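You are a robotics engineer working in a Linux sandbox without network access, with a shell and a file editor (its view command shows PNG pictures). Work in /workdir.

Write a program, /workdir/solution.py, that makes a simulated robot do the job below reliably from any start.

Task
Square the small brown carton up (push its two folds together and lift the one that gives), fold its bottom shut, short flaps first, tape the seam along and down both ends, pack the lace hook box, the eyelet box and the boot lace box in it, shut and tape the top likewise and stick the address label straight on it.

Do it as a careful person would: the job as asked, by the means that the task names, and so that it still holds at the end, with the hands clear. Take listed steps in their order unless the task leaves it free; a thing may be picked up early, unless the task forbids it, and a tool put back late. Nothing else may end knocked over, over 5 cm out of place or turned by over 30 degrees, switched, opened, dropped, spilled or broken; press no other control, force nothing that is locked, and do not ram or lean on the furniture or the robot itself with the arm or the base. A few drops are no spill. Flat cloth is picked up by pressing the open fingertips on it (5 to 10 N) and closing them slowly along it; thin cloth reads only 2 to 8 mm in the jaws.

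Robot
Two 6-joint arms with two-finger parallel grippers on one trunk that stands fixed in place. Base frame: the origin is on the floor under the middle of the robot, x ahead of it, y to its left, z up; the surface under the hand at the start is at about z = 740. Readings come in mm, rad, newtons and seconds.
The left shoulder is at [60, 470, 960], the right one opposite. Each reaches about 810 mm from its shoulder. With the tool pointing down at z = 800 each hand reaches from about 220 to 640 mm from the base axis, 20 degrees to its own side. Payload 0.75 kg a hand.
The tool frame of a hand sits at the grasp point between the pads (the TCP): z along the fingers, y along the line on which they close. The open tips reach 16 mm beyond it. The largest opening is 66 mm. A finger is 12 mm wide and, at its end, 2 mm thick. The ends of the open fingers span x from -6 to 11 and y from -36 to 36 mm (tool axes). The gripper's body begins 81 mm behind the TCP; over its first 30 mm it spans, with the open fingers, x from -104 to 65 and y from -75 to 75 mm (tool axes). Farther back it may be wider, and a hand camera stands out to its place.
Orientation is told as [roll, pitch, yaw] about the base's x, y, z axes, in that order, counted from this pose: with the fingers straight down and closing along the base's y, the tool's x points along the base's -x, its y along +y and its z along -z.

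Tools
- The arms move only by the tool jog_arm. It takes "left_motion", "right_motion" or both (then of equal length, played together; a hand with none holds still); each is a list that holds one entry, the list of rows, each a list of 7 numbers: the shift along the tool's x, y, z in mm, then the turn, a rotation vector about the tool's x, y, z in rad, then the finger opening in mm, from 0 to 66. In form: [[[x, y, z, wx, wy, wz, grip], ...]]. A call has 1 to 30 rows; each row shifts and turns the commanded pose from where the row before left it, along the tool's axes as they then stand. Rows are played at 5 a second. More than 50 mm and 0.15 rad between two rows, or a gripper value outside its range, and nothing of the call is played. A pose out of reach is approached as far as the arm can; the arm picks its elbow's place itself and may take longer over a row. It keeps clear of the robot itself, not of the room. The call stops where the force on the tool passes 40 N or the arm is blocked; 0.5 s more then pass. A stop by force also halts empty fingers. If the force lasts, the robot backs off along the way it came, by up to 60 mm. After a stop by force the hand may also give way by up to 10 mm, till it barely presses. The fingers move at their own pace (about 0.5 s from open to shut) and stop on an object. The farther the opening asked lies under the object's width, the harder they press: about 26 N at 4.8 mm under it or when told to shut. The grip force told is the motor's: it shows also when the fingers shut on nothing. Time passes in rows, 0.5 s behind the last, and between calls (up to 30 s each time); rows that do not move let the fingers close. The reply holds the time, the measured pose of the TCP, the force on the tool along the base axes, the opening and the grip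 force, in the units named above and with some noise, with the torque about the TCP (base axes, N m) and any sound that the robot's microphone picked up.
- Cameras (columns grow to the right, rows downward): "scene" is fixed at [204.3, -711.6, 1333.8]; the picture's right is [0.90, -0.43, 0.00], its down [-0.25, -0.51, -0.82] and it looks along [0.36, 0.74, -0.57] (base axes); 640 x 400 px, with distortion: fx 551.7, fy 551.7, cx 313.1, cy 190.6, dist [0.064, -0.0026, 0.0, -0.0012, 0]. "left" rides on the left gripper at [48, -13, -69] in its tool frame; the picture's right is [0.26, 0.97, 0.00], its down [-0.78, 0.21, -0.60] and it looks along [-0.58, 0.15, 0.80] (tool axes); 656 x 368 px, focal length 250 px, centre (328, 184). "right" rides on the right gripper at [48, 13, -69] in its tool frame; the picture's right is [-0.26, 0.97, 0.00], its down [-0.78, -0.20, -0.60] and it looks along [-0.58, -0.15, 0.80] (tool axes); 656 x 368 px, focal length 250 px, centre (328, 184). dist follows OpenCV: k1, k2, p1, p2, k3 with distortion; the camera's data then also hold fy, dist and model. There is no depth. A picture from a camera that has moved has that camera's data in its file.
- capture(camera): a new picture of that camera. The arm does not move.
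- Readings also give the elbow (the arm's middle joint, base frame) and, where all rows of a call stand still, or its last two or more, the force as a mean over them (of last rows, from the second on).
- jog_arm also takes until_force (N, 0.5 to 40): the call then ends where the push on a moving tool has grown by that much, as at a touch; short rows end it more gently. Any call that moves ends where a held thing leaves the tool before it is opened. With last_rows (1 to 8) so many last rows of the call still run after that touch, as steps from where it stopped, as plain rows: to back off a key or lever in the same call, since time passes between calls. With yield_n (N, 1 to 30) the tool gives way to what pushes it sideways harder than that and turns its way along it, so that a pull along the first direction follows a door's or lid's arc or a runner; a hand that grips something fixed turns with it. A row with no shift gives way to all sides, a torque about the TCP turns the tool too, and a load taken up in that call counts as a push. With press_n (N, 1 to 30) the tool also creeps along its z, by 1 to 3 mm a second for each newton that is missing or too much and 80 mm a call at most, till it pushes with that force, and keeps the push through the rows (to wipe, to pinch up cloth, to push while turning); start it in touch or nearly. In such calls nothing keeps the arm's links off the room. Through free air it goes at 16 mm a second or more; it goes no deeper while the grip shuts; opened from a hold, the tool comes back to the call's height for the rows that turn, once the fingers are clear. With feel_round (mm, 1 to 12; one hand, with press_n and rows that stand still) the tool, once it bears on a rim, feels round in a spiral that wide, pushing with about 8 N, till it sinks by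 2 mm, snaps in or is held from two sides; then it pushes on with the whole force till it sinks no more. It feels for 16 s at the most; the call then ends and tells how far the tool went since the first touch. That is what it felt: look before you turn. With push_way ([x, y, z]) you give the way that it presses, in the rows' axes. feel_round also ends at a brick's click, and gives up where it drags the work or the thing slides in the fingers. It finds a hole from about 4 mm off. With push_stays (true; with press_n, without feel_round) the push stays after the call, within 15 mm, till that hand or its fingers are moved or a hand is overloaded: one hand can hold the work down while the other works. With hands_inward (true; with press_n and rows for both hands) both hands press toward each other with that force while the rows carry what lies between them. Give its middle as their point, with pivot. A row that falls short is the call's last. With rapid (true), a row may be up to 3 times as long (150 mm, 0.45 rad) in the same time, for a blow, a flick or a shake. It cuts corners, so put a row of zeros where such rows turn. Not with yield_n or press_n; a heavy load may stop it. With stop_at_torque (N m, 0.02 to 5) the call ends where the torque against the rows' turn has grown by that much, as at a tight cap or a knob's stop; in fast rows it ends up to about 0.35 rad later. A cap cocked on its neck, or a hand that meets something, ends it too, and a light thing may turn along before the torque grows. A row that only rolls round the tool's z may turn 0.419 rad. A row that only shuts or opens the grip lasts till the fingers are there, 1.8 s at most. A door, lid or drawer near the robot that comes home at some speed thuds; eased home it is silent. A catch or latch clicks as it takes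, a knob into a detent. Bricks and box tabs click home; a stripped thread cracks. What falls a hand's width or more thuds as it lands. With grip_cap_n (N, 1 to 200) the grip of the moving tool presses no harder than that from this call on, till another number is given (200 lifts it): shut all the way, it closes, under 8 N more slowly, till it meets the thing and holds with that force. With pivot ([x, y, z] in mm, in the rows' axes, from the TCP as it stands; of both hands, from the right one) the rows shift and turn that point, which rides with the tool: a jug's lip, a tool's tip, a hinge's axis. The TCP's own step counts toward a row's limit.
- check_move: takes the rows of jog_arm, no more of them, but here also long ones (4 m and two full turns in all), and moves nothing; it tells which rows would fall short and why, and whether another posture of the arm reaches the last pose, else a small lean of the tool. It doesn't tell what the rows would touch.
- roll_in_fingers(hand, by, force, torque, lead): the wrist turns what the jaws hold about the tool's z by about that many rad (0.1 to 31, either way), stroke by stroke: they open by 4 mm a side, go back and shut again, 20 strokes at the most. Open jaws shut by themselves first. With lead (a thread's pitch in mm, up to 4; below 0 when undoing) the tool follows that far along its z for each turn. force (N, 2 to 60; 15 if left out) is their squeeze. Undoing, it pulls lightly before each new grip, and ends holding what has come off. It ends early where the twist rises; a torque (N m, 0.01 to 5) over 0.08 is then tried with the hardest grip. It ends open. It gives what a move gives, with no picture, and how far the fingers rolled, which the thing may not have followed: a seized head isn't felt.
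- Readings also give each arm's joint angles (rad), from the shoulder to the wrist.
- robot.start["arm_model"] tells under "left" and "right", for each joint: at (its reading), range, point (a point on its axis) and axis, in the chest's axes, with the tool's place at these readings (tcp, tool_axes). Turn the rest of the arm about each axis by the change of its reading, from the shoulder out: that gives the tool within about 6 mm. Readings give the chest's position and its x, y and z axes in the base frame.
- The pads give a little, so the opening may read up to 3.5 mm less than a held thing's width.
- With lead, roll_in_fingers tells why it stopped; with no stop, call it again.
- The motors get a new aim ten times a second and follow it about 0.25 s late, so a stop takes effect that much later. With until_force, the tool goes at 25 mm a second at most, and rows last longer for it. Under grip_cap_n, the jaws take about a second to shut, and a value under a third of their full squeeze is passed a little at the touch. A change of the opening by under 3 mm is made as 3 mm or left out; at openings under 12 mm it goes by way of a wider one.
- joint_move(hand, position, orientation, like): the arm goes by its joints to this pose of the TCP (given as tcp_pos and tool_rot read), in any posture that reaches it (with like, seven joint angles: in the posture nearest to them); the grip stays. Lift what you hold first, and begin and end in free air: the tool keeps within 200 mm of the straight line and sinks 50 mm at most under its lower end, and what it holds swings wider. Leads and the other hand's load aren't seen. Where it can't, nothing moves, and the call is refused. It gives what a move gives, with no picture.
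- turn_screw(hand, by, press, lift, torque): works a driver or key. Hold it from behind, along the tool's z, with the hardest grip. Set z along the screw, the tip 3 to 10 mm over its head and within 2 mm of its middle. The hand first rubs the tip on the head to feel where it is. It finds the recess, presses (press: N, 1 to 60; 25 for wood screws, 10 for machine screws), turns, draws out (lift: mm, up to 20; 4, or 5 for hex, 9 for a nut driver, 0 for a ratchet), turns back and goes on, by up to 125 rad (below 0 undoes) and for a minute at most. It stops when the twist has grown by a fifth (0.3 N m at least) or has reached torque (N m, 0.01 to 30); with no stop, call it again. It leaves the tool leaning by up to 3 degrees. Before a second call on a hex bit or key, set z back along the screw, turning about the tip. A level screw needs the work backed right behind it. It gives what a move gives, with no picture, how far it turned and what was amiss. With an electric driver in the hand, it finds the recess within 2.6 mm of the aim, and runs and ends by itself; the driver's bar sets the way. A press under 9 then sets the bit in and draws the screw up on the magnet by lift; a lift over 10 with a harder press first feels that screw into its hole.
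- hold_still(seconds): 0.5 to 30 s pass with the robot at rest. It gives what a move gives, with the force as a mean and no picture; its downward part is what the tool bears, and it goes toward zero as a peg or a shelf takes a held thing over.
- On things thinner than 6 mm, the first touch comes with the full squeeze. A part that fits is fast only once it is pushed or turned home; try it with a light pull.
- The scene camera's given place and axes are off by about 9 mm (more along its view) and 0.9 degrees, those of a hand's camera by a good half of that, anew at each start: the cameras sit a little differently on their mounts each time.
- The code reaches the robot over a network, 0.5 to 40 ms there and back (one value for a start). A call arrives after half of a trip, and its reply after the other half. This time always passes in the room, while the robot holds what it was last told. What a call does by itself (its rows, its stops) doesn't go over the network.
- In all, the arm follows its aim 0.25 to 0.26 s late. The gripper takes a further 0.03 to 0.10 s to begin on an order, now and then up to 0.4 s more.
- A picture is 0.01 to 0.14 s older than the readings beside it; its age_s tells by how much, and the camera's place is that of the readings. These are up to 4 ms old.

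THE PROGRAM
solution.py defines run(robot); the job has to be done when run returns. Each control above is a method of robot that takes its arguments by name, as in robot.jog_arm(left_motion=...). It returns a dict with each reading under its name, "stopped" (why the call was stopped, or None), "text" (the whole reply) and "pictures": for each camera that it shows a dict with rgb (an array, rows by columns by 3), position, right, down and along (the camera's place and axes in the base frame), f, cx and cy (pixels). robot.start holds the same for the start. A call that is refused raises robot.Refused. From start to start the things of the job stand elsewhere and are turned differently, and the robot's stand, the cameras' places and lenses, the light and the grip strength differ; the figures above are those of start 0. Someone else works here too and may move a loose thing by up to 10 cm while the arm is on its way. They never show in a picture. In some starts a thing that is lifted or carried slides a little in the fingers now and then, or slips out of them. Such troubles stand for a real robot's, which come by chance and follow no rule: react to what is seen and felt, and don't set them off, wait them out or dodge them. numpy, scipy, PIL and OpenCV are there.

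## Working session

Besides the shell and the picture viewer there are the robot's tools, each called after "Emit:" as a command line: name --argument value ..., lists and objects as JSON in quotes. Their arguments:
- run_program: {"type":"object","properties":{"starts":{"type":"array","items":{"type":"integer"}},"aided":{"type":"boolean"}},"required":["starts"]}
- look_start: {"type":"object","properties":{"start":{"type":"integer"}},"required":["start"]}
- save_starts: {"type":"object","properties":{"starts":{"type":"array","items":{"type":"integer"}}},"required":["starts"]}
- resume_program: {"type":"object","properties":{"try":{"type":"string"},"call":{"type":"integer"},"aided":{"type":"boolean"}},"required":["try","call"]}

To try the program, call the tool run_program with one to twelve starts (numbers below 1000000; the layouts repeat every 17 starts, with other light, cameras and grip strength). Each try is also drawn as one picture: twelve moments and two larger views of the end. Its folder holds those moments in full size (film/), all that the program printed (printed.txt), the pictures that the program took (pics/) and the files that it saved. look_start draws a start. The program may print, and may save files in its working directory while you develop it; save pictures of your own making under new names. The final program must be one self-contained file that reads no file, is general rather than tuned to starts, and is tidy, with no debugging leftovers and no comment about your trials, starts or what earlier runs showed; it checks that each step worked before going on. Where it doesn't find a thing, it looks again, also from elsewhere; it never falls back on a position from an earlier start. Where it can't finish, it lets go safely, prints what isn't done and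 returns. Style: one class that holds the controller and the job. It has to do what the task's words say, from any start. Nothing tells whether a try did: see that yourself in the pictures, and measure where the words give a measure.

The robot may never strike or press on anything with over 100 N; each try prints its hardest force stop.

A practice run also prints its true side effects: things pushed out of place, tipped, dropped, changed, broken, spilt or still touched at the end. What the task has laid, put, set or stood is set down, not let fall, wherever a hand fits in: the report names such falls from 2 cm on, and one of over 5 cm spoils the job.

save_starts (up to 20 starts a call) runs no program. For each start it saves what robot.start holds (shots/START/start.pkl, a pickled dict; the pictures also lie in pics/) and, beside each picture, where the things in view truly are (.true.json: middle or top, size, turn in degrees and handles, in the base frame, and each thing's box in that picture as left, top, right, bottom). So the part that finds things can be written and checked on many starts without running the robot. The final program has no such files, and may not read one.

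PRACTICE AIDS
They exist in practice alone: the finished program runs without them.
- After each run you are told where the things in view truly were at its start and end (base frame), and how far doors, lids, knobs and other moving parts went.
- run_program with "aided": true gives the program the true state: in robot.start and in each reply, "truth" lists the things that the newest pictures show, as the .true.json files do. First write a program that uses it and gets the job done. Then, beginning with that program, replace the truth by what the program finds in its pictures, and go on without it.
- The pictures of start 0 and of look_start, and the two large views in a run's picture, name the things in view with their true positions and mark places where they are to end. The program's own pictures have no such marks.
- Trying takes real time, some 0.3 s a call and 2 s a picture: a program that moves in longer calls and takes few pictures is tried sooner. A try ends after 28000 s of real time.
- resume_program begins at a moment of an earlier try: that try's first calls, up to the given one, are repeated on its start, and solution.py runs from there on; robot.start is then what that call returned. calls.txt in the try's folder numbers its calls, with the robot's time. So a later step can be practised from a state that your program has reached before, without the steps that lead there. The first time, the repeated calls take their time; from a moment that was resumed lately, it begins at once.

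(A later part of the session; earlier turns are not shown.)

```bash
cd /workdir && cat src/60_shut.py
```

```text
    # ---------------------------------------------------------------------------------------------------- flaps

    def by_carton(self, along, across, up=0):
        """A point by the standing carton: from the middle of its upper creases toward its far end, left and up."""
        carton = self.things['carton']
        x, y, yaw, corner = carton.at[:4]
        return np.r_[x, y, carton.rim + up] + along * level(yaw) + across * level(yaw + corner)

    def on_flap(self, flap, angle, radius, axes, aside=0, gap=0):
        """The pose with the fingertips on the outside of a flap (right, far, left, near) that is folded this far."""
        inward = level(self.things['carton'].at[2] + 90 + 90 * flap)
        crease = self.by_carton(*((0, -SHORT), (LONG, 0), (0, SHORT), (-LONG, 0))[flap], -CARD * (flap % 2))
        face = blend(-inward, Z, angle)
        gap += CARD + 5 * abs(axes[:, 0] @ face)
        return tip_at(crease + aside * np.cross(inward, Z) + radius * blend(Z, inward, angle) + gap * face, axes)

    def pushing(self, flap, angle, dips, roll, aside=0, gap=0):
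        """The pose of a hand that folds a flap from behind; it dips more steeply as the flap goes down."""
        axes = pointing(self.things['carton'].at[2] + 90 + 90 * flap, np.interp(angle, (0, 90), dips), roll)
        return self.on_flap(flap, angle, np.interp(angle, (0, 90), ((57, 52, 48, 52)[flap], 47)), axes, aside, gap)

    def face_flaps(self, pushers, opening):
        """Bring each hand behind its flap; gives for each its pose as a function of the flap's angle."""
        poses = {}
        for hand, (flap, aside, *choices) in pushers.items():
            first = min(self.things['carton'].at[4 + flap], 0)

            def way(dips, roll):
                behind = self.pushing(flap, first, dips, roll, aside, 30)
                return [shifted(behind, 40 * Z), behind] + [self.pushing(flap, a, dips, roll, aside) for a in (0, 50, 100)]

            dips, roll = self.prepare(hand, ((choice, way(*choice)) for choice in product(*choices)), ['carton'], opening)
            poses[hand] = partial(self.pushing, flap, dips=dips, roll=roll, aside=aside)
        self.move(**{hand: poses[hand](min(self.things['carton'].at[4 + pushers[hand][0]], 0), gap=12) for hand in poses})
        self.settle(*poses)
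        return poses

    def fold_both(self, poses, left, right):
        """Fold two flaps at once, each from one angle to another; one that is right down is also pressed on."""
        count = int(max(np.ptp(left), np.ptp(right)) / 5) + 2
        self.play(**{hand: [(*poses[hand](a), -np.interp(a, (98, 100), (0, 7)) * Z) for a in np.linspace(*span, count)]
                     for hand, span in (('left', left), ('right', right))})

    def start_short_flaps(self):
        """Fold both short flaps in at once, since one hand alone would only push the empty carton away."""
        poses = self.face_flaps(SHORT_PUSHERS, 40)
        self.fold_both(poses, (0, 95), (0, 95))
        self.wait(3)
        self.fold_both(poses, (95, 35), (95, 35))
        self.things['carton'].at[[5, 7]] = 50
        for hand in SIDE:
            self.withdraw(hand, 70)
            self.park(hand)
        self.inspect('carton', 'right', 'left')
        if min(self.things['carton'].at[[5, 7]]) < 20:
            raise RuntimeError('a short flap still stands')

    def fold_short_flap(self, flap, crease):
        """Fold a short flap in; to crease it, squeeze it toward its wall, so far that it springs back only to level."""
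        carton = self.things['carton']

        def pose(side, lean, opening, inside, up):
            leaning = turn(-np.interp(up, (17, 53), (0, lean)) * level(carton.at[2] + 90))
            point = self.by_carton((2 - flap) * (LONG - inside), 20 * side, up - CARD)
            leading = FINGERTIP + (2 - flap) * side * opening / 2 * Y
            return tip_at(point, leaning @ pointing(carton.at[2] + 90 * side, 83), leading)

        ways = ((stance, [pose(*stance, *station) for station in [(12, -34, 95), *FOLDING, STRADDLING]])
                for stance in product((1, -1), (0, 12)))
        stance = self.prepare('right', ways, ['carton'], 12)
        self.move(right=pose(*stance, *FOLDING[0]))
        self.settle('right')
        for station in FOLDING[1:] + [STRADDLING] * crease:
            self.arm['right'].grip = float(station[0])
            self.move(5, right=pose(*stance, *station))
        squeezed = False
        if crease and self.miss('right')[2] < 24:
            self.fingers('right', 19)
            squeezed = self.wait(15)['right_grasp_force'] > 0.7
            self.fingers('right', 66)
        self.nudge('right', 40 * Z, 6)
        self.nudge('right', 90 * Z)
        if crease and not squeezed:
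            raise RuntimeError('the fingers missed the short flap')
        carton.at[4 + flap] = 90 if crease else 25

    def crease_short_flaps(self):
        """A flap that still stands is stiff and takes the carton along, so it is first only bent."""
        standing = [flap for flap in (1, 3) if self.things['carton'].at[4 + flap] < 30]
        for flap, crease in [*product(standing, [False]), (1, True), (3, True)]:
            self.fold_short_flap(flap, crease)
            self.inspect('carton', *(SIDE if crease and flap == 3 else ['right']))

    def holding(self, along, across, up, heading, force=0):
        """The pose of the open left fingertips on the shut long flaps."""
        axes = pointing(self.things['carton'].at[2] - 90 + heading, 35)
        return (*tip_at(self.by_carton(along, across, up), axes, FINGERTIP + 5 * X), -force * Z)

    def shut_long_flaps(self):
        """Fold the long flaps down, and leave the left hand on them with a fingertip on each."""
        carton = self.things['carton']
        poses = self.face_flaps(LONG_PUSHERS, 50)
        lead = 'left' if carton.at[6] > 30 > carton.at[4] else 'right'
        first = 35 if max(carton.at[[4, 6]]) < 30 else 10
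        self.fold_both(poses, (0, first), (0, first))
        if max(np.linalg.norm(self.miss(hand)) for hand in SIDE) > 19:
            self.fold_both(poses, (first, -10), (first, -10))
            self.caught = True
            raise RuntimeError('a long flap catches on a short one')
        for leading, following in (((first, 70), (first, 20)), ((70, 100), (20, 15)), ((100, 100), (15, 98))):
            self.fold_both(poses, **{lead: leading, other(lead): following})
        self.arm['left'].grip = 66.0
        self.move(8, left=self.holding(-45, 14, 0, -22))
        self.move(5, left=self.holding(*ON_SEAM))
        self.move(5, 4, left=self.holding(*ON_SEAM, 20))
        carton.at[4:8] = 90
        self.withdraw('right', 100)
        views = [self.peek('right', self.by_carton(0, 0, -40), carton.at[2] + 45, 45, 330), self.snap('scene')]
        before = self.by_carton(0, 0)
        seen = self.recognise('carton', views, carton.at)
        carton.at[4:8] = 90
        if not seen or self.miss('left')[2] > 14 or abs((self.by_carton(0, 0) - before) @ level(carton.at[2] + 90)) > 28:
            raise RuntimeError('the long flaps are not held shut')

    # --------------------------------------------------------------------------------------------------- taping

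    def place_of(self, name):
        at = self.things[name].at
        return np.r_[at[:2], at[3]], yawed(at[2])

    def take_up(self, hand, name, grip, weight=0):
        """Note that the hand now holds a thing; grip is the tool's pose in the thing's axes."""
        arm = self.arm[hand]
        arm.held, arm.grasp = (name, self.things.pop(name)), grip
        thing = arm.held[1]
        points = (dots((thing.bulk or thing.shape)(np.zeros(4))) - grip[0]) @ grip[1]
        points = points[np.linalg.norm(points, axis=1) > 30]
        arm.spheres = np.c_[points, np.full(len(points), 3)][::len(points) // 150 + 1]
        arm.loads = [((GUN_ROLL - grip[0]) @ grip[1], weight * Z)]

    def put_down(self, hand):
        """Note that the hand holds its thing no longer; gives the thing."""
        arm = self.arm[hand]
        (name, thing), arm.held = arm.held, None
        arm.spheres, arm.loads, arm.tip = np.zeros((0, 4)), [], FINGERTIP
        self.things[name] = thing
        return thing

    @staticmethod
    def tipping_gun(at):
        """The poses in which the hand rolls the gun from its side to upright, just above the place where it lies."""
        point, axes = absolute((np.r_[at[:2], at[3]], yawed(at[2])), GUN_GRASP)
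        body, poses = (np.vstack(GUN_BODY) - GUN_GRIP) @ GUN_GRASP[1], []
        for angle in range(0, 91, 5):
            rolled = axes @ yawed(angle)
            poses.append((np.r_[point[:2], TABLE + 27 + 0.35 * angle - (body @ rolled[2]).min()], rolled))
        return poses

    def gun_way(self, back):
        """How the right hand comes down on the lying gun, goes on till its body pushes the handle's end, and lifts it."""
        place, offsets = self.place_of('tape gun'), ([-back, 0, 75], [-8, 0, 12], [-4, 0, 0], [18, 0, 0])
        lifting = [shifted(pose, 10 * place[1][:, 0]) for pose in self.tipping_gun(self.things['tape gun'].at)]
        return [absolute(place, (GUN_GRIP + off, pointing(0, 35))) for off in offsets] + lifting

    def fetch_gun(self):
        """Take the gun so that the handle's end comes to bear under the gripper's body when it is lifted."""
        arm = self.arm['right']
        _, near, astride, pushed, lifted, *tipping = self.reach_for('right', 'tape gun', self.gun_way, [(24,), (14,), (6,)], 54)
        self.move(right=near)
        self.settle('right')
        self.move(5, right=astride)
        self.move(5, right=pushed)
        ahead = self.place_of('tape gun')[1][:, 0]
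        self.nudge('right', (self.miss('right') @ ahead - 7.5) * ahead, 3)
        self.settle('right', within=1)
        if not 16 < self.fingers('right', 0) < 28:
            raise RuntimeError("the fingers missed the gun's handle")
        if self.gun_home is None:
            self.gun_home = self.things['tape gun'].at
        self.take_up('right', 'tape gun', GUN_GRASP, GUN_WEIGHT)
        arm.tip, self.aside = (GUN_ROLLER - GUN_GRIP) @ arm.grasp[1], -3
        self.move(8, right=lifted)
        self.play(right=tipping)

    def rolling(self, along, up, pitch, load=0, press=0):
        """The pose that has the gun's roller at this place on the seam's line, with the gun's nose down by pitch.

        Load 1 is a firm push toward the far end, press a force downward; the hand turns against the twist that
        they give the gun in the fingers.
        """
        yaw, lever = self.things['carton'].at[2], spin(1, np.radians(pitch)) @ UPRIGHT @ (GUN_ROLLER - GUN_GRIP)
        twist = GUN_TWIST * (load + press / GUN_PUSH * lever[0] / lever[2])
        axes = yawed(yaw) @ spin(1, np.radians(pitch - twist)) @ UPRIGHT @ GUN_GRASP[1]
        roller = self.by_carton(along, self.aside, CARD + up)
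        return roller - yawed(yaw) @ lever, axes, GUN_PUSH * load * level(yaw) - press * Z

    def far_way(self, pitch, up):
        """The gun's way from behind the carton up its far wall and onto the top."""
        stations = (WALL + 28, 10, 64), (WALL + 12, up, pitch), (WALL, -9, pitch - 6, -1), (WALL + 4, 26, pitch - 6)
        return [self.rolling(*station)[:2] for station in stations]

    def near_way(self, pitch):
        """The gun's way along the top, down the near wall and away."""
        stations = ((82, 12, 63), (-88, 12, pitch + 3), (-WALL - 8, 16, pitch), (-WALL - 8, -20, pitch),
                    (-WALL, -52, pitch, 1), (-WALL - 12, -45, 48), (-WALL - 12, 45, 48))
        return [self.rolling(*station)[:2] for station in stations]

    def roll(self, *stations, step=6):
        for station in stations:
            self.move(step, 3, right=self.rolling(*station))

    def press_on(self, lifted, pressed, least, most):
        """Roll to the station pressed(load), ever more firmly, till tape is heard to pay out; gives that load, or 0.

        The gun may have shifted in the fingers, so the roller is also lifted and tried to either side of its aim.
        """
        rips, middle = self.heard.count('rip'), self.aside
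        for load, aside in dict.fromkeys((min(max(load, least), most), aside) for load, aside in PRESSINGS):
            before = self.aside
            try:
                if before != middle + aside:
                    self.roll(lifted)
                    if self.heard.count('rip') == rips:
                        self.aside = middle + aside
                        self.roll(lifted)
                self.roll(pressed(load))
            except Unreachable:
                self.aside = before
            if self.heard.count('rip') > rips:
                self.aside += 6 * np.sign(self.aside - middle)
                return load
        self.aside = middle
        return 0

    def roll_on_top(self, along, pitch):
        self.press_on((along, 20, pitch), lambda load: (along, 12, pitch, 0, 12 * load), 0.9, 1.1)

    def roll_on_wall(self, end, up, pitch, least):
        """Roll to this height on the far (1) or near (-1) wall; gives the load under which the tape stuck."""
        load = self.press_on((end * WALL, up, pitch), lambda load: (end * WALL, up, pitch, -end * load), least, 1.5)
        if not load:
            raise RuntimeError('the tape did not stick')
        return load

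    def touch_wall(self, end, up, pitch):
        """Stick the tape to a wall; gives a load under which it goes on sticking."""
        load = max(self.roll_on_wall(end, up, pitch, 0.45) + 0.15, 0.9)
        self.roll((end * WALL, up, pitch, -end * load))
        return load

    def sight_gun(self):
        """See from the scene camera how far the roller stands beside the seam, and aim off by that much."""
        carton, (point, axes) = self.things['carton'], self.pose('right')
        left = level(carton.at[2] + 90)

        def gun(aside, swing):
            turned = axes @ GUN_GRASP[1].T @ spin(1, np.radians(swing))
            return point + aside * left - turned @ GUN_GRIP, turned

        def shape(at):
            return placed(carton.shape(carton.at), np.r_[at[:2], 0], np.eye(3)) + placed(GUN_OUTLINE, *gun(*at[2:]))

        both = Record(shape=shape, colours=('card', 'amber', 'red', 'cloth'), spread=(6, 6, 4, 4), least=-np.inf)
        at, support = self.measure([self.snap('scene')], both, np.zeros(4))
        origin, turned = gun(*at[2:])
        off = (origin + turned @ GUN_ROLLER - self.by_carton(0, 0) - np.r_[at[:2], 0]) @ left
        if support > 0.5:
            if abs(off - self.aside) > 28 + 8 * self.retries:
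                raise RuntimeError('the gun has turned in the fingers')
            self.aside -= off

    def start_tape(self):
        """Roll the tape up the far wall and onto the top."""
        carton = self.things['carton']
        ways = ((far, self.far_way(*far) + self.near_way(near)) for far in FAR_STARTS for near in NEAR_PITCHES)
        pitch, up = self.prepare('right', ways, ['carton', 'left'], enough=8)
        self.move(12, right=self.rolling(WALL + 12, up, pitch))
        self.settle('right')
        self.sight_gun()
        self.roll((WALL + 12, up, pitch))
        self.heard = ''
        load = self.touch_wall(1, up, pitch)
        self.aside += 6
        self.roll_on_wall(1, -9, pitch - 6, load)
        along = level(carton.at[2])
        carton.at[:2] += along[:2] * np.clip(self.miss('right') @ along, -15, 0)
        self.roll((WALL + 4, -9, pitch - 6), (WALL + 4, 26, pitch - 6), (84, 26, pitch - 6), step=8)
        self.roll_on_top(84, pitch - 6)
        if self.miss('right')[2] < -13:
            raise RuntimeError('the roller did not get onto the top')

    def round_near_edge(self, pitch):
        """Take the roller over the top's near edge; it stays high if the carton has been drawn along."""
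        carton = self.things['carton']
        for _ in range(3):
            self.roll((-WALL - 8, 14, pitch))
            free = min(self.miss('right')[2], 9)
            self.roll((-WALL - 8, -6, pitch))
            if self.miss('right')[2] < max(9, free + 5):
                return self.roll((-WALL - 6, -20, pitch))
            self.roll((-WALL - 8, 12, pitch))
            carton.at[:2] -= 12 * level(carton.at[2])[:2]
        raise RuntimeError('the roller did not get past the edge')

    def finish_tape(self):
        """With the left hand moved aside, roll the tape along the seam and down the near wall, and cut it there."""
        for station in ((-54, 2, 14, -25), (-45, 65, 20, -18), (0, 55, 20, 0)):
            self.move(12, left=self.holding(*station))
        self.move(6, left=self.holding(*BY_SEAM, 13))
        ways = ((pitch, self.near_way(pitch)) for pitch in NEAR_PITCHES)
        pitch = self.choose('right', ways, ['carton', 'left'], enough=6).choice or NEAR_PITCHES[-1]
        for along in (40, -3, -45, -88):
            self.roll_on_top(along, np.interp(along, (-88, -20, 82), (pitch + 3, 52, 63)))
        self.roll((-92, 16, pitch + 1))
        self.move(6, 3, left=self.holding(*BY_SEAM, 20))
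        self.round_near_edge(pitch)
        load = self.touch_wall(-1, -22, pitch)
        self.torn = 'snap' in self.heard
        load = self.roll_on_wall(-1, -52, pitch, load)
        for tipped in (50, 58, 66):
            if self.heard.rfind('rip') > self.heard.rfind('snap'):
                self.roll((-WALL, -52, tipped, load), step=5)
        self.roll((-WALL - 12, -45, 48), (-WALL - 12, 45, 48), step=12)
        self.move(6, left=self.holding(0, 55, 12, 0))
        self.withdraw('left')

    def return_gun(self):
        """Lay the gun down where it was first taken from, or a little ahead if that is tight by the robot's base.

        It is rolled onto its side only just above the table, since it swings down then if it has slid in the fingers.
        """
        at = self.gun_home + [np.clip(468 - self.gun_home[0], 0, 22), 0, 0, 0]
        rest = absolute((np.r_[at[:2], at[3]], yawed(at[2])), GUN_GRASP)
        way = self.tipping_gun(at)[::-1]
        self.travel('right', self.choose('right', [(None, way)], ['table']).start)
        self.play(right=way)
        self.set_down('right', rest, 24)
        self.put_down('right').at, self.gun_home = at, None
        self.fingers('right', 54)
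        self.move(10, right=shifted(rest, yawed(at[2]) @ [-8, 0, 12]))
        self.move(right=shifted(rest, yawed(at[2]) @ [-10, 0, 85]))

    def taped(self):
        """Whether the flaps are shut and tape shows along the seam and down the ends, wherever a camera faces them."""
        views = self.inspect('carton', 'right', 'left', dip=35)
        yaw = self.things['carton'].at[2]
        stations = [(along, CARD, Z) for along in range(-90, 91, 45)]
        stations += [(end * (LONG + CARD), -down, end * level(yaw)) for end in (1, -1) for down in (10, 28)]
        for along, up, normal in stations:
            points, contrasts = np.array([self.by_carton(along, across, up) for across in (-8, 8, -52, -44, 44, 52)]), []
            for view in views:
                lens = self.lens(view)
                pixels = self.project(view, lens, points).T[::-1]
                if unit(lens[0] - points[0]) @ normal > 0.4 and map_coordinates(view.bright, pixels, order=1).min() > 35:
                    amber = map_coordinates(cv2.blur(view.chroma[..., 0] - view.chroma[..., 1], (3, 3)), pixels, order=1)
                    contrasts.append(amber[:2].min() - np.median(amber[2:]))
            if max(contrasts, default=1) < 0.15:
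                return False
        return not self.flaps_open()

    def flaps_open(self):
        return min(self.things['carton'].at[[4, 6]]) < 66

    def shut_and_tape(self):
        """Shut the flaps on top and tape them, as far as that is still to do."""
        if self.flaps_open() or self.torn or not self.taped():
            self.inspect('tape gun', 'right', dip=70, distance=330)
            if self.caught:
                self.crease_short_flaps()
                self.caught = False
            self.shut_long_flaps()
            self.fetch_gun()
            self.start_tape()
            self.finish_tape()
            self.return_gun()
            self.park('left')
            if self.torn or not self.taped():
                raise RuntimeError('the tape does not run along the seam and down both ends in one piece')
        elif self.gun_home is not None:
            self.inspect('tape gun', 'right', dip=70, distance=330)
            self.fetch_gun()
            self.return_gun()

    # ---------------------------------------------------------------------------------------------- turning over

    def clamping(self, hand, spot, roll, part, lift, gap=0, force=0):
        """The pose of a hand on its long wall, when this part of the carton's half turn to the spot is done."""
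        at = self.things['carton'].at
        yaw = at[2] + (spot[2] - at[2]) * part - 12 * np.sin(np.pi * part)
        inward = level(yaw + 90 * SIDE[hand])
        turned = turn(180 * part * level(yaw - 90))
        low = (brick((-LONG - CARD, 0, -FLAP - 36), (LONG + CARD, 0, 68.5)) @ (turned @ yawed(yaw)).T)[:, 2].min()
        middle = np.r_[at[:2] + (spot[:2] - at[:2]) * part, TABLE - low + lift]
        wall, dip = middle - inward * (SHORT + CARD + gap), 10 - 0.22 * lift
        if hand == 'left':
            return (*tip_at(wall, pointing(yaw - 90, dip, roll), FINGERTIP - 5 * X), force * inward)
        up = turn(roll * inward) @ turned[:, 2]
        axes = frame(blend(inward, -up, dip * (1 - 2 * part)), up)
        return (*tip_at(wall - inward * 5 * abs(axes[:, 0] @ inward), axes), force * inward)

    def turning_ways(self, spot, part=1):
        """For each hand, its opening and the ways in which it could do this part of the half turn."""
        def way(hand, roll):
            pose = partial(self.clamping, hand, spot, roll)
            turning = [pose(t, 22) for t in np.linspace(0, part, int(8 * part) + 1)]
            return [shifted(pose(0, 0, 25), 60 * Z), pose(0, 0, 25), *turning] + [pose(1, 0, 20)] * (part == 1)

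        return [(hand, opening, [(roll, way(hand, roll)) for roll in rolls])
                for hand, opening, rolls in (('right', 56, CLAMP_ROLLS), ('left', 0, [0]))]

    def turn_over(self):
        """Clamp the carton between both hands and turn it end over end; the shut left fingers are its pivot."""
        if self.things['carton'].shape is upturned_carton:
            spot = self.free_spot((*self.things['carton'].at[:2], TURNED_YAW), upright_carton, self.turning_ways)
            pose = {hand: partial(self.clamping, hand, spot, self.prepare(hand, ways, ['carton'], opening))
                    for hand, opening, ways in self.turning_ways(spot)}

            def both(*where):
                return {hand: pose[hand](*where) for hand in SIDE}

            self.move(**both(0, 0, 25))
            self.settle(*SIDE)
            self.move(8, **both(0, 0, 1))
            self.move(8, 4, **both(0, 0, 0, 18))
            self.move(5, **both(0, 22, 0, 18))
            self.play(**{hand: [pose[hand](t, 22, 0, 18) for t in np.linspace(0, 1, 46)] for hand in SIDE})
            lowering, clear = [(both(1, lift, 0, 18), both(1, lift)) for lift in (12, 7, 3, -1)], both(1, 0, 20)
            self.stands(upright_carton, spot, TABLE + CARD + 2 * HIGH - 1)
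            for clamped, loose in lowering:
                self.move(4, **clamped)
                if max(self.miss(hand)[2] for hand in SIDE) > 9:
                    break
            self.move(4, 3, **loose)
            self.move(10, **clear)
            for hand in SIDE:
                self.nudge(hand, 130 * Z)
        self.inspect('carton', 'right', 'left')
```

```bash
cd /workdir && cat src/70_pack.py src/80_job.py src/90_run.py
```

```text
    # -------------------------------------------------------------------------------------------------- packing

    def grasp_of(self, name, heading, dip, beyond, depth):
        """The tool's pose in a box's own axes, for a grasp across its width and this far beyond its middle."""
        return level(heading) * beyond + Z * (GOODS[name][1][2] - depth), pointing(heading, dip)

    def picking_way(self, name, *grasp):
        pose = absolute(self.place_of(name), self.grasp_of(name, *grasp))
        return [shifted(pose, 15 * Z - 80 * pose[1][:, 2]), shifted(pose, 25 * Z), pose]

    def pick(self, hand, name, grasps):
        """Lift one of the goods with the best of these grasps."""
        _, over, grasp = self.reach_for(hand, name, partial(self.picking_way, name), grasps, 66)
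        self.move(**{hand: over})
        self.settle(hand)
        self.move(8, **{hand: grasp})
        self.settle(hand)
        if not -6 < self.fingers(hand, 0) - GOODS[name][1][1] < 3:
            raise RuntimeError(f'the fingers missed the {name}')
        self.take_up(hand, name, relative(self.place_of(name), grasp))
        self.nudge(hand, 70 * Z, 15)

    def packing_grasps(self, name):
        return [(heading, *STOWAGE[name].grasp, -4) for heading in (0, 180)]

    def fitting(self, hand, name, grasps, enough):
        """Those of the grasps for which the hand has this much room."""
        return [grasp for grasp in grasps if self.choose(
            hand, [(None, self.picking_way(name, *grasp))], (name, *SIDE), 66, enough).room >= enough]

    def passing_place(self, name):
        """A free place that both hands reach, and the left hand's grasps that fit it.

        It is on the table or the board if that can be, else on top of another of the goods.
        """
        (middle, axes), spots = self.place_of('board'), []
        for x, y, yaw in PASSING_SPOTS:
            on_board = (np.abs(([x, y, 0] - middle) @ axes) < np.divide(BOARD, 2) - 22)[:2].all()
            spots.append(((x, y, yaw, TABLE + BOARD[2] * on_board), 'board' if on_board else name))
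        spots += [(self.things[base].at + [0, 0, 0, GOODS[base][1][2]], base) for base in GOODS
                  if base != name and base in self.things]
        for taking, enough in ((9, 9), (4, 4), (0, 9), (0, 0), (self.least_room(), 4), (self.least_room(), 0)):
            grasps = self.fitting('left', name, PASSING_GRASPS, taking)
            for at, base in spots if grasps else []:
                at = np.array(at, float)
                with self.supposing(name, at):
                    if (self.leeway(self.things[name].shape(at), name, base) > 2 * enough
                            and self.fitting('right', name, self.packing_grasps(name), enough + 4)
                            and self.fitting('left', name, grasps, enough)):
                        return at, self.fitting('left', name, grasps, enough)
        raise RuntimeError(f'there is no place to pass the {name} on')

    def lay_down(self, hand, at):
        """Set the box in the hand down at this place and let go of it."""
        rest = absolute((np.r_[at[:2], at[3]], yawed(at[2])), self.arm[hand].grasp)
        self.prepare(hand, [(None, [shifted(rest, 70 * Z), shifted(rest, 20 * Z)])])
        self.set_down(hand, rest)
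        self.put_down(hand).at = at
        self.fingers(hand, 66)
        self.nudge(hand, 90 * Z)

    def pass_on(self, name):
        """With the left hand, put one of the goods down where the right hand can take it."""
        at, grasps = self.passing_place(name)
        self.pick('left', name, grasps)
        self.lay_down('left', at)
        self.park('left')

    def pack(self, name):
        """Set one of the goods in the carton.

        It enters lengthwise and is turned between the flaps; then it leans outward, so that the hand clears them.
        """
        carton, stow, (_, width, height) = self.things['carton'], STOWAGE[name], GOODS[name][1]
        if np.linalg.norm(self.things[name].at[:2] - carton.at[:2]) < SHORT:
            return self.check_packed(name)
        for box in [box for box in GOODS if box in self.things and self.retries][::-1]:
            with suppress(RuntimeError):
                self.inspect(box, 'left', dip=65, distance=330)
        self.inspect('carton', 'right', dip=65)
        if not self.fitting('right', name, self.packing_grasps(name), 6 - 4 * self.retries):
            self.pass_on(name)
        self.pick('right', name, self.packing_grasps(name))
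        grasp = self.arm['right'].grasp
        ahead = bearing(grasp[1][:, 2])

        def pose(side, share, z, lean=0, yaw=90):
            axes = turn(lean * level(carton.at[2] + 90)) @ yawed(carton.at[2] + yaw * side - ahead)
            middle = np.r_[self.by_carton(stow.along * share, stow.across * side * (share + 1) / 2)[:2], z + height / 2]
            return absolute((middle - axes[:, 2] * height / 2, axes), grasp)

        def way(side):
            floor = carton.rim - stow.depth
            return [pose(side, 0.3, carton.rim + FLAP + 25, yaw=25), pose(side, 0.3, carton.rim + 25, yaw=25),
                    pose(side, 0.3, carton.rim + 25), pose(side, 1, max(floor + 14, carton.rim - 35), stow.lean),
                    pose(side, 1, floor + 3, stow.lean)]

        ways = ((side, way(side)) for side in ((1, -1) if carton.at[4] < carton.at[6] + 7 else (-1, 1)))
        _, entered, mouth, inside, rest = way(self.prepare('right', ways, ['carton', 'table']))
        self.settle('right')
        self.move(15, right=entered)
        self.move(15, 10, right=mouth)
        self.settle('right')
        self.move(10, right=inside)
        self.settle('right')
        self.move(5, right=rest)
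        thing = self.put_down('right')
        thing.at = np.r_[self.by_carton(stow.along, stow.across)[:2], carton.at[2] + 90, carton.rim - stow.depth]
        self.fingers('right', width + 10)
        for station in (inside, mouth, shifted(mouth, FLAP * Z)):
            self.move(12, right=station)
        self.check_packed(name)

    def check_packed(self, name):
        """See the box in the carton, or else that it lies nowhere outside."""
        thing, carton = self.things[name], self.things['carton']
        views = [self.peek('right', self.by_carton(0, 0, -60), carton.at[2], 85, 300)]
        if self.share(views, thing.colours, thing.shape(self.measure(views, thing, thing.at)[0])) < 0.4:
            thing.at[3] = TABLE
            with suppress(RuntimeError):
                self.find(name, self.overview('right'), 'right')
            if np.linalg.norm(thing.at[:2] - carton.at[:2]) > LONG:
                raise RuntimeError(f'the {name} is not in the carton')
        del self.things[name]

    # ------------------------------------------------------------------------------------------------ labelling

    def label_grasp(self, heading, dip, roll):
        """The tool's pose in the label's axes: aslant on the end that overhangs the feeder, jaws above each other."""
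        inset = 13 + 3 * self.retries
        return tip_at(np.array([inset - LABEL[0] / 2, -22 * np.sign(heading), 0]), pointing(heading, dip, roll))

    def label_way(self, *grasp):
        place, pose = self.place_of('label'), self.label_grasp(*grasp)
        back = -40 * level(grasp[0])
        return [absolute(place, shifted(pose, off)) for off in (back + 60 * Z, back, 0, [-15, 0, 15], [-50, 0, 60])]

    def on_top(self, end, pose, along=0, up=0):
        """A pose that is told in the axes of a label in the middle of the carton's top, pointing to this end."""
        axes = yawed(self.things['carton'].at[2] + end)
        return absolute((self.by_carton(0, 0, CARD + up) + axes @ [along, -6, 0], axes), pose)

    def dabbing(self, end, along, across, up, heading, dip):
        return self.on_top(end, tip_at(np.array([along, across, up]), pointing(heading, dip), FINGERTIP + 5 * X))

    def fetch_label(self):
        """Draw the label off its feeder, with the hand and grasp that have most room there and on the carton."""
        plans = []
        for hand, end in (('left', 180), ('right', 0)):
            for grasp in LABEL_GRASPS:
                laying = [self.on_top(end, self.label_grasp(*grasp), *at) for at in ((16, 115), (0, 9))]
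                room = min(self.choose(hand, [(None, self.label_way(*grasp))], ('label', *SIDE), 30).room,
                           self.choose(hand, [(None, laying)], ('carton', *SIDE), 10).room)
                plans.append((min(room, 12), -len(plans), hand, end, grasp))
        _, _, hand, end, grasp = max(plans)
        self.things['label'].spread = 12, 12, 8, 6
        _, before, at, loose, clear = self.reach_for(hand, 'label', self.label_way, [grasp], 30)
        self.move(**{hand: before})
        self.settle(hand)
        self.move(8, **{hand: at})
        self.settle(hand)
        self.fingers(hand, 0)
        self.label_hold = hand, end, self.label_grasp(*grasp)
        self.move(5, **{hand: loose})
        self.move(8, **{hand: clear})
        with suppress(RuntimeError):
            for _ in range(3):
                self.nudge(hand, 30 * Z, 15)

    def lay_label(self, hand, end, held):
        """Lay the label on the top, and have the other hand press it before letting go."""
        hanging = (dots([brick((-50, -38, -80), (57, 38, 0))]) - held[0]) @ held[1]
        self.arm[hand].spheres = np.c_[hanging, np.full(len(hanging), 3)]
        self.prepare(hand, [(None, [self.on_top(end, held, 16, 115)])])
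        self.arm[hand].spheres = np.zeros((0, 4))
        self.settle(hand)
        for along, up in ((16, 75), (16, 60), (8, 40), (2, 20), (0, 9)):
            self.move(5, **{hand: self.on_top(end, held, along, up)})
        helper = other(hand)
        self.dab(helper, end, 12, 16, self.face_label(helper, end, [(12, 16)]))
        self.fingers(hand, 10)
        self.label_hold, self.label_laid = None, True
        self.nudge(hand, -42 * unit(self.aim(hand)[1][:, 2] * [1, 1, 0]), 3)
        self.nudge(helper, 15 * Z, 5)
        for side in SIDE:
            self.withdraw(side)
            self.park(side)

    def stick_label(self):
        """Stick the label on the carton's top and press it down all over, as far as that is still to do."""
        if not self.label_laid:
            if not self.label_hold:
                self.fetch_label()
            self.lay_label(*self.label_hold)
        spots = list(product((20, 0, -20), (-16, 6, 28)))
        stance = self.face_label('right', 0, spots)
        for along, across in spots:
            self.move(8, right=self.dabbing(0, along, across, 14, *stance))
            self.dab('right', 0, along, across, stance)
        self.nudge('right', 15 * Z, 5)
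        self.withdraw('right')
        self.check_label()

    def check_label(self):
        """See that the label lies straight on the carton's top."""
        carton = self.things['carton']
        carton.colours = 'card', 'amber', 'white'
        views = self.inspect('carton', 'right', dip=70, distance=300)
        middle = self.by_carton(0, 0, CARD)
        self.label_laid = self.recognise('label', views, (*middle[:2], carton.at[2], middle[2]))
        if not self.label_laid:
            raise RuntimeError('the label is not on the carton')
        if abs(wrap(self.things['label'].at[2] - carton.at[2], 180)) > 10:
            print('The label sticks askew.')

    def face_label(self, hand, end, spots):
        """Bring the open fingers over the label; gives the heading and dip in which they reach these spots on it."""
        stances = product((end + 90, end + 70) if hand == 'right' else (-90, -110, -125), (60, 50, 40, 35))
        ways = ((stance, [self.dabbing(end, *spots[0], 60, *stance)] + [self.dabbing(end, *at, 0, *stance) for at in spots])
                for stance in stances)
        return self.prepare(hand, ways, ['carton'], 56)

    def dab(self, hand, end, along, across, stance):
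        self.move(8, **{hand: self.dabbing(end, along, across, 3, *stance)})
        self.move(4, 3, **{hand: (*self.dabbing(end, along, across, 0, *stance), -14 * Z)})

    # -------------------------------------------------------------------------------------------------- the job

    def steps(self):
        return [('finding the things', self.survey),
                ('making room', self.push_board),
                ('squaring the carton up', self.square_up),
                ('standing the carton on its top flaps', self.stand_up),
                ('folding the short bottom flaps', self.start_short_flaps),
                ('creasing the short bottom flaps', self.crease_short_flaps),
                ('placing the carton for taping', partial(self.shift_carton, BOTTOM_SPOT)),
                ('shutting and taping the bottom', self.shut_and_tape),
                ('turning the carton over', self.turn_over),
                ('placing the carton for packing', partial(self.shift_carton, TOP_SPOT)),
                *((f'packing the {name}', partial(self.pack, name)) for name in GOODS),
                ('folding the short top flaps', self.crease_short_flaps),
                ('shutting and taping the top', self.shut_and_tape),
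                ('sticking the label on', self.stick_label)]

    def let_go(self, hand):
        """Put back what the hand holds, or else open it where it is, and take it out of the way."""
        arm = self.arm[hand]
        if arm.held and self.width(hand) < 12:
            self.put_down(hand)
        if not arm.held and self.width(hand) > 1:
            self.fingers(hand, min(66, self.width(hand) + 12))
        with suppress(RuntimeError):
            self.withdraw(hand)
        if arm.held:
            name, thing = arm.held
            self.return_gun() if name == 'tape gun' else self.lay_down(hand, thing.at)
        self.park(hand)

    def recover(self):
        """After a step has failed: free both hands, see how the carton now stands, and put it right."""
        for hand in ('right', 'left') * 2:
            with suppress(Exception):
                self.let_go(hand)
        if 'carton' in self.things:
            with suppress(Exception):
                self.inspect('carton', 'right', 'left')
        if self.spot is not None and not (self.label_hold or self.arm['right'].held or self.arm['left'].held):
            for wall in (3, 0, 2, 1):
                with suppress(Exception):
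                    self.push_back(wall)

    def attempt(self, title, step):
        for self.retries in range(5):
            try:
                step()
                return True
            except Exception as trouble:
                print(f'Trouble in {title}: {trouble}.')
                self.recover()
        return False

    def work(self):
        steps = self.steps()
        while steps and self.attempt(*steps[0]):
            steps.pop(0)
        print('Not done: ' + '; '.join(title for title, _ in steps) + '.' if steps else 'The carton is packed and labelled.')


def run(robot):
    CartonPacker(robot).work()
```

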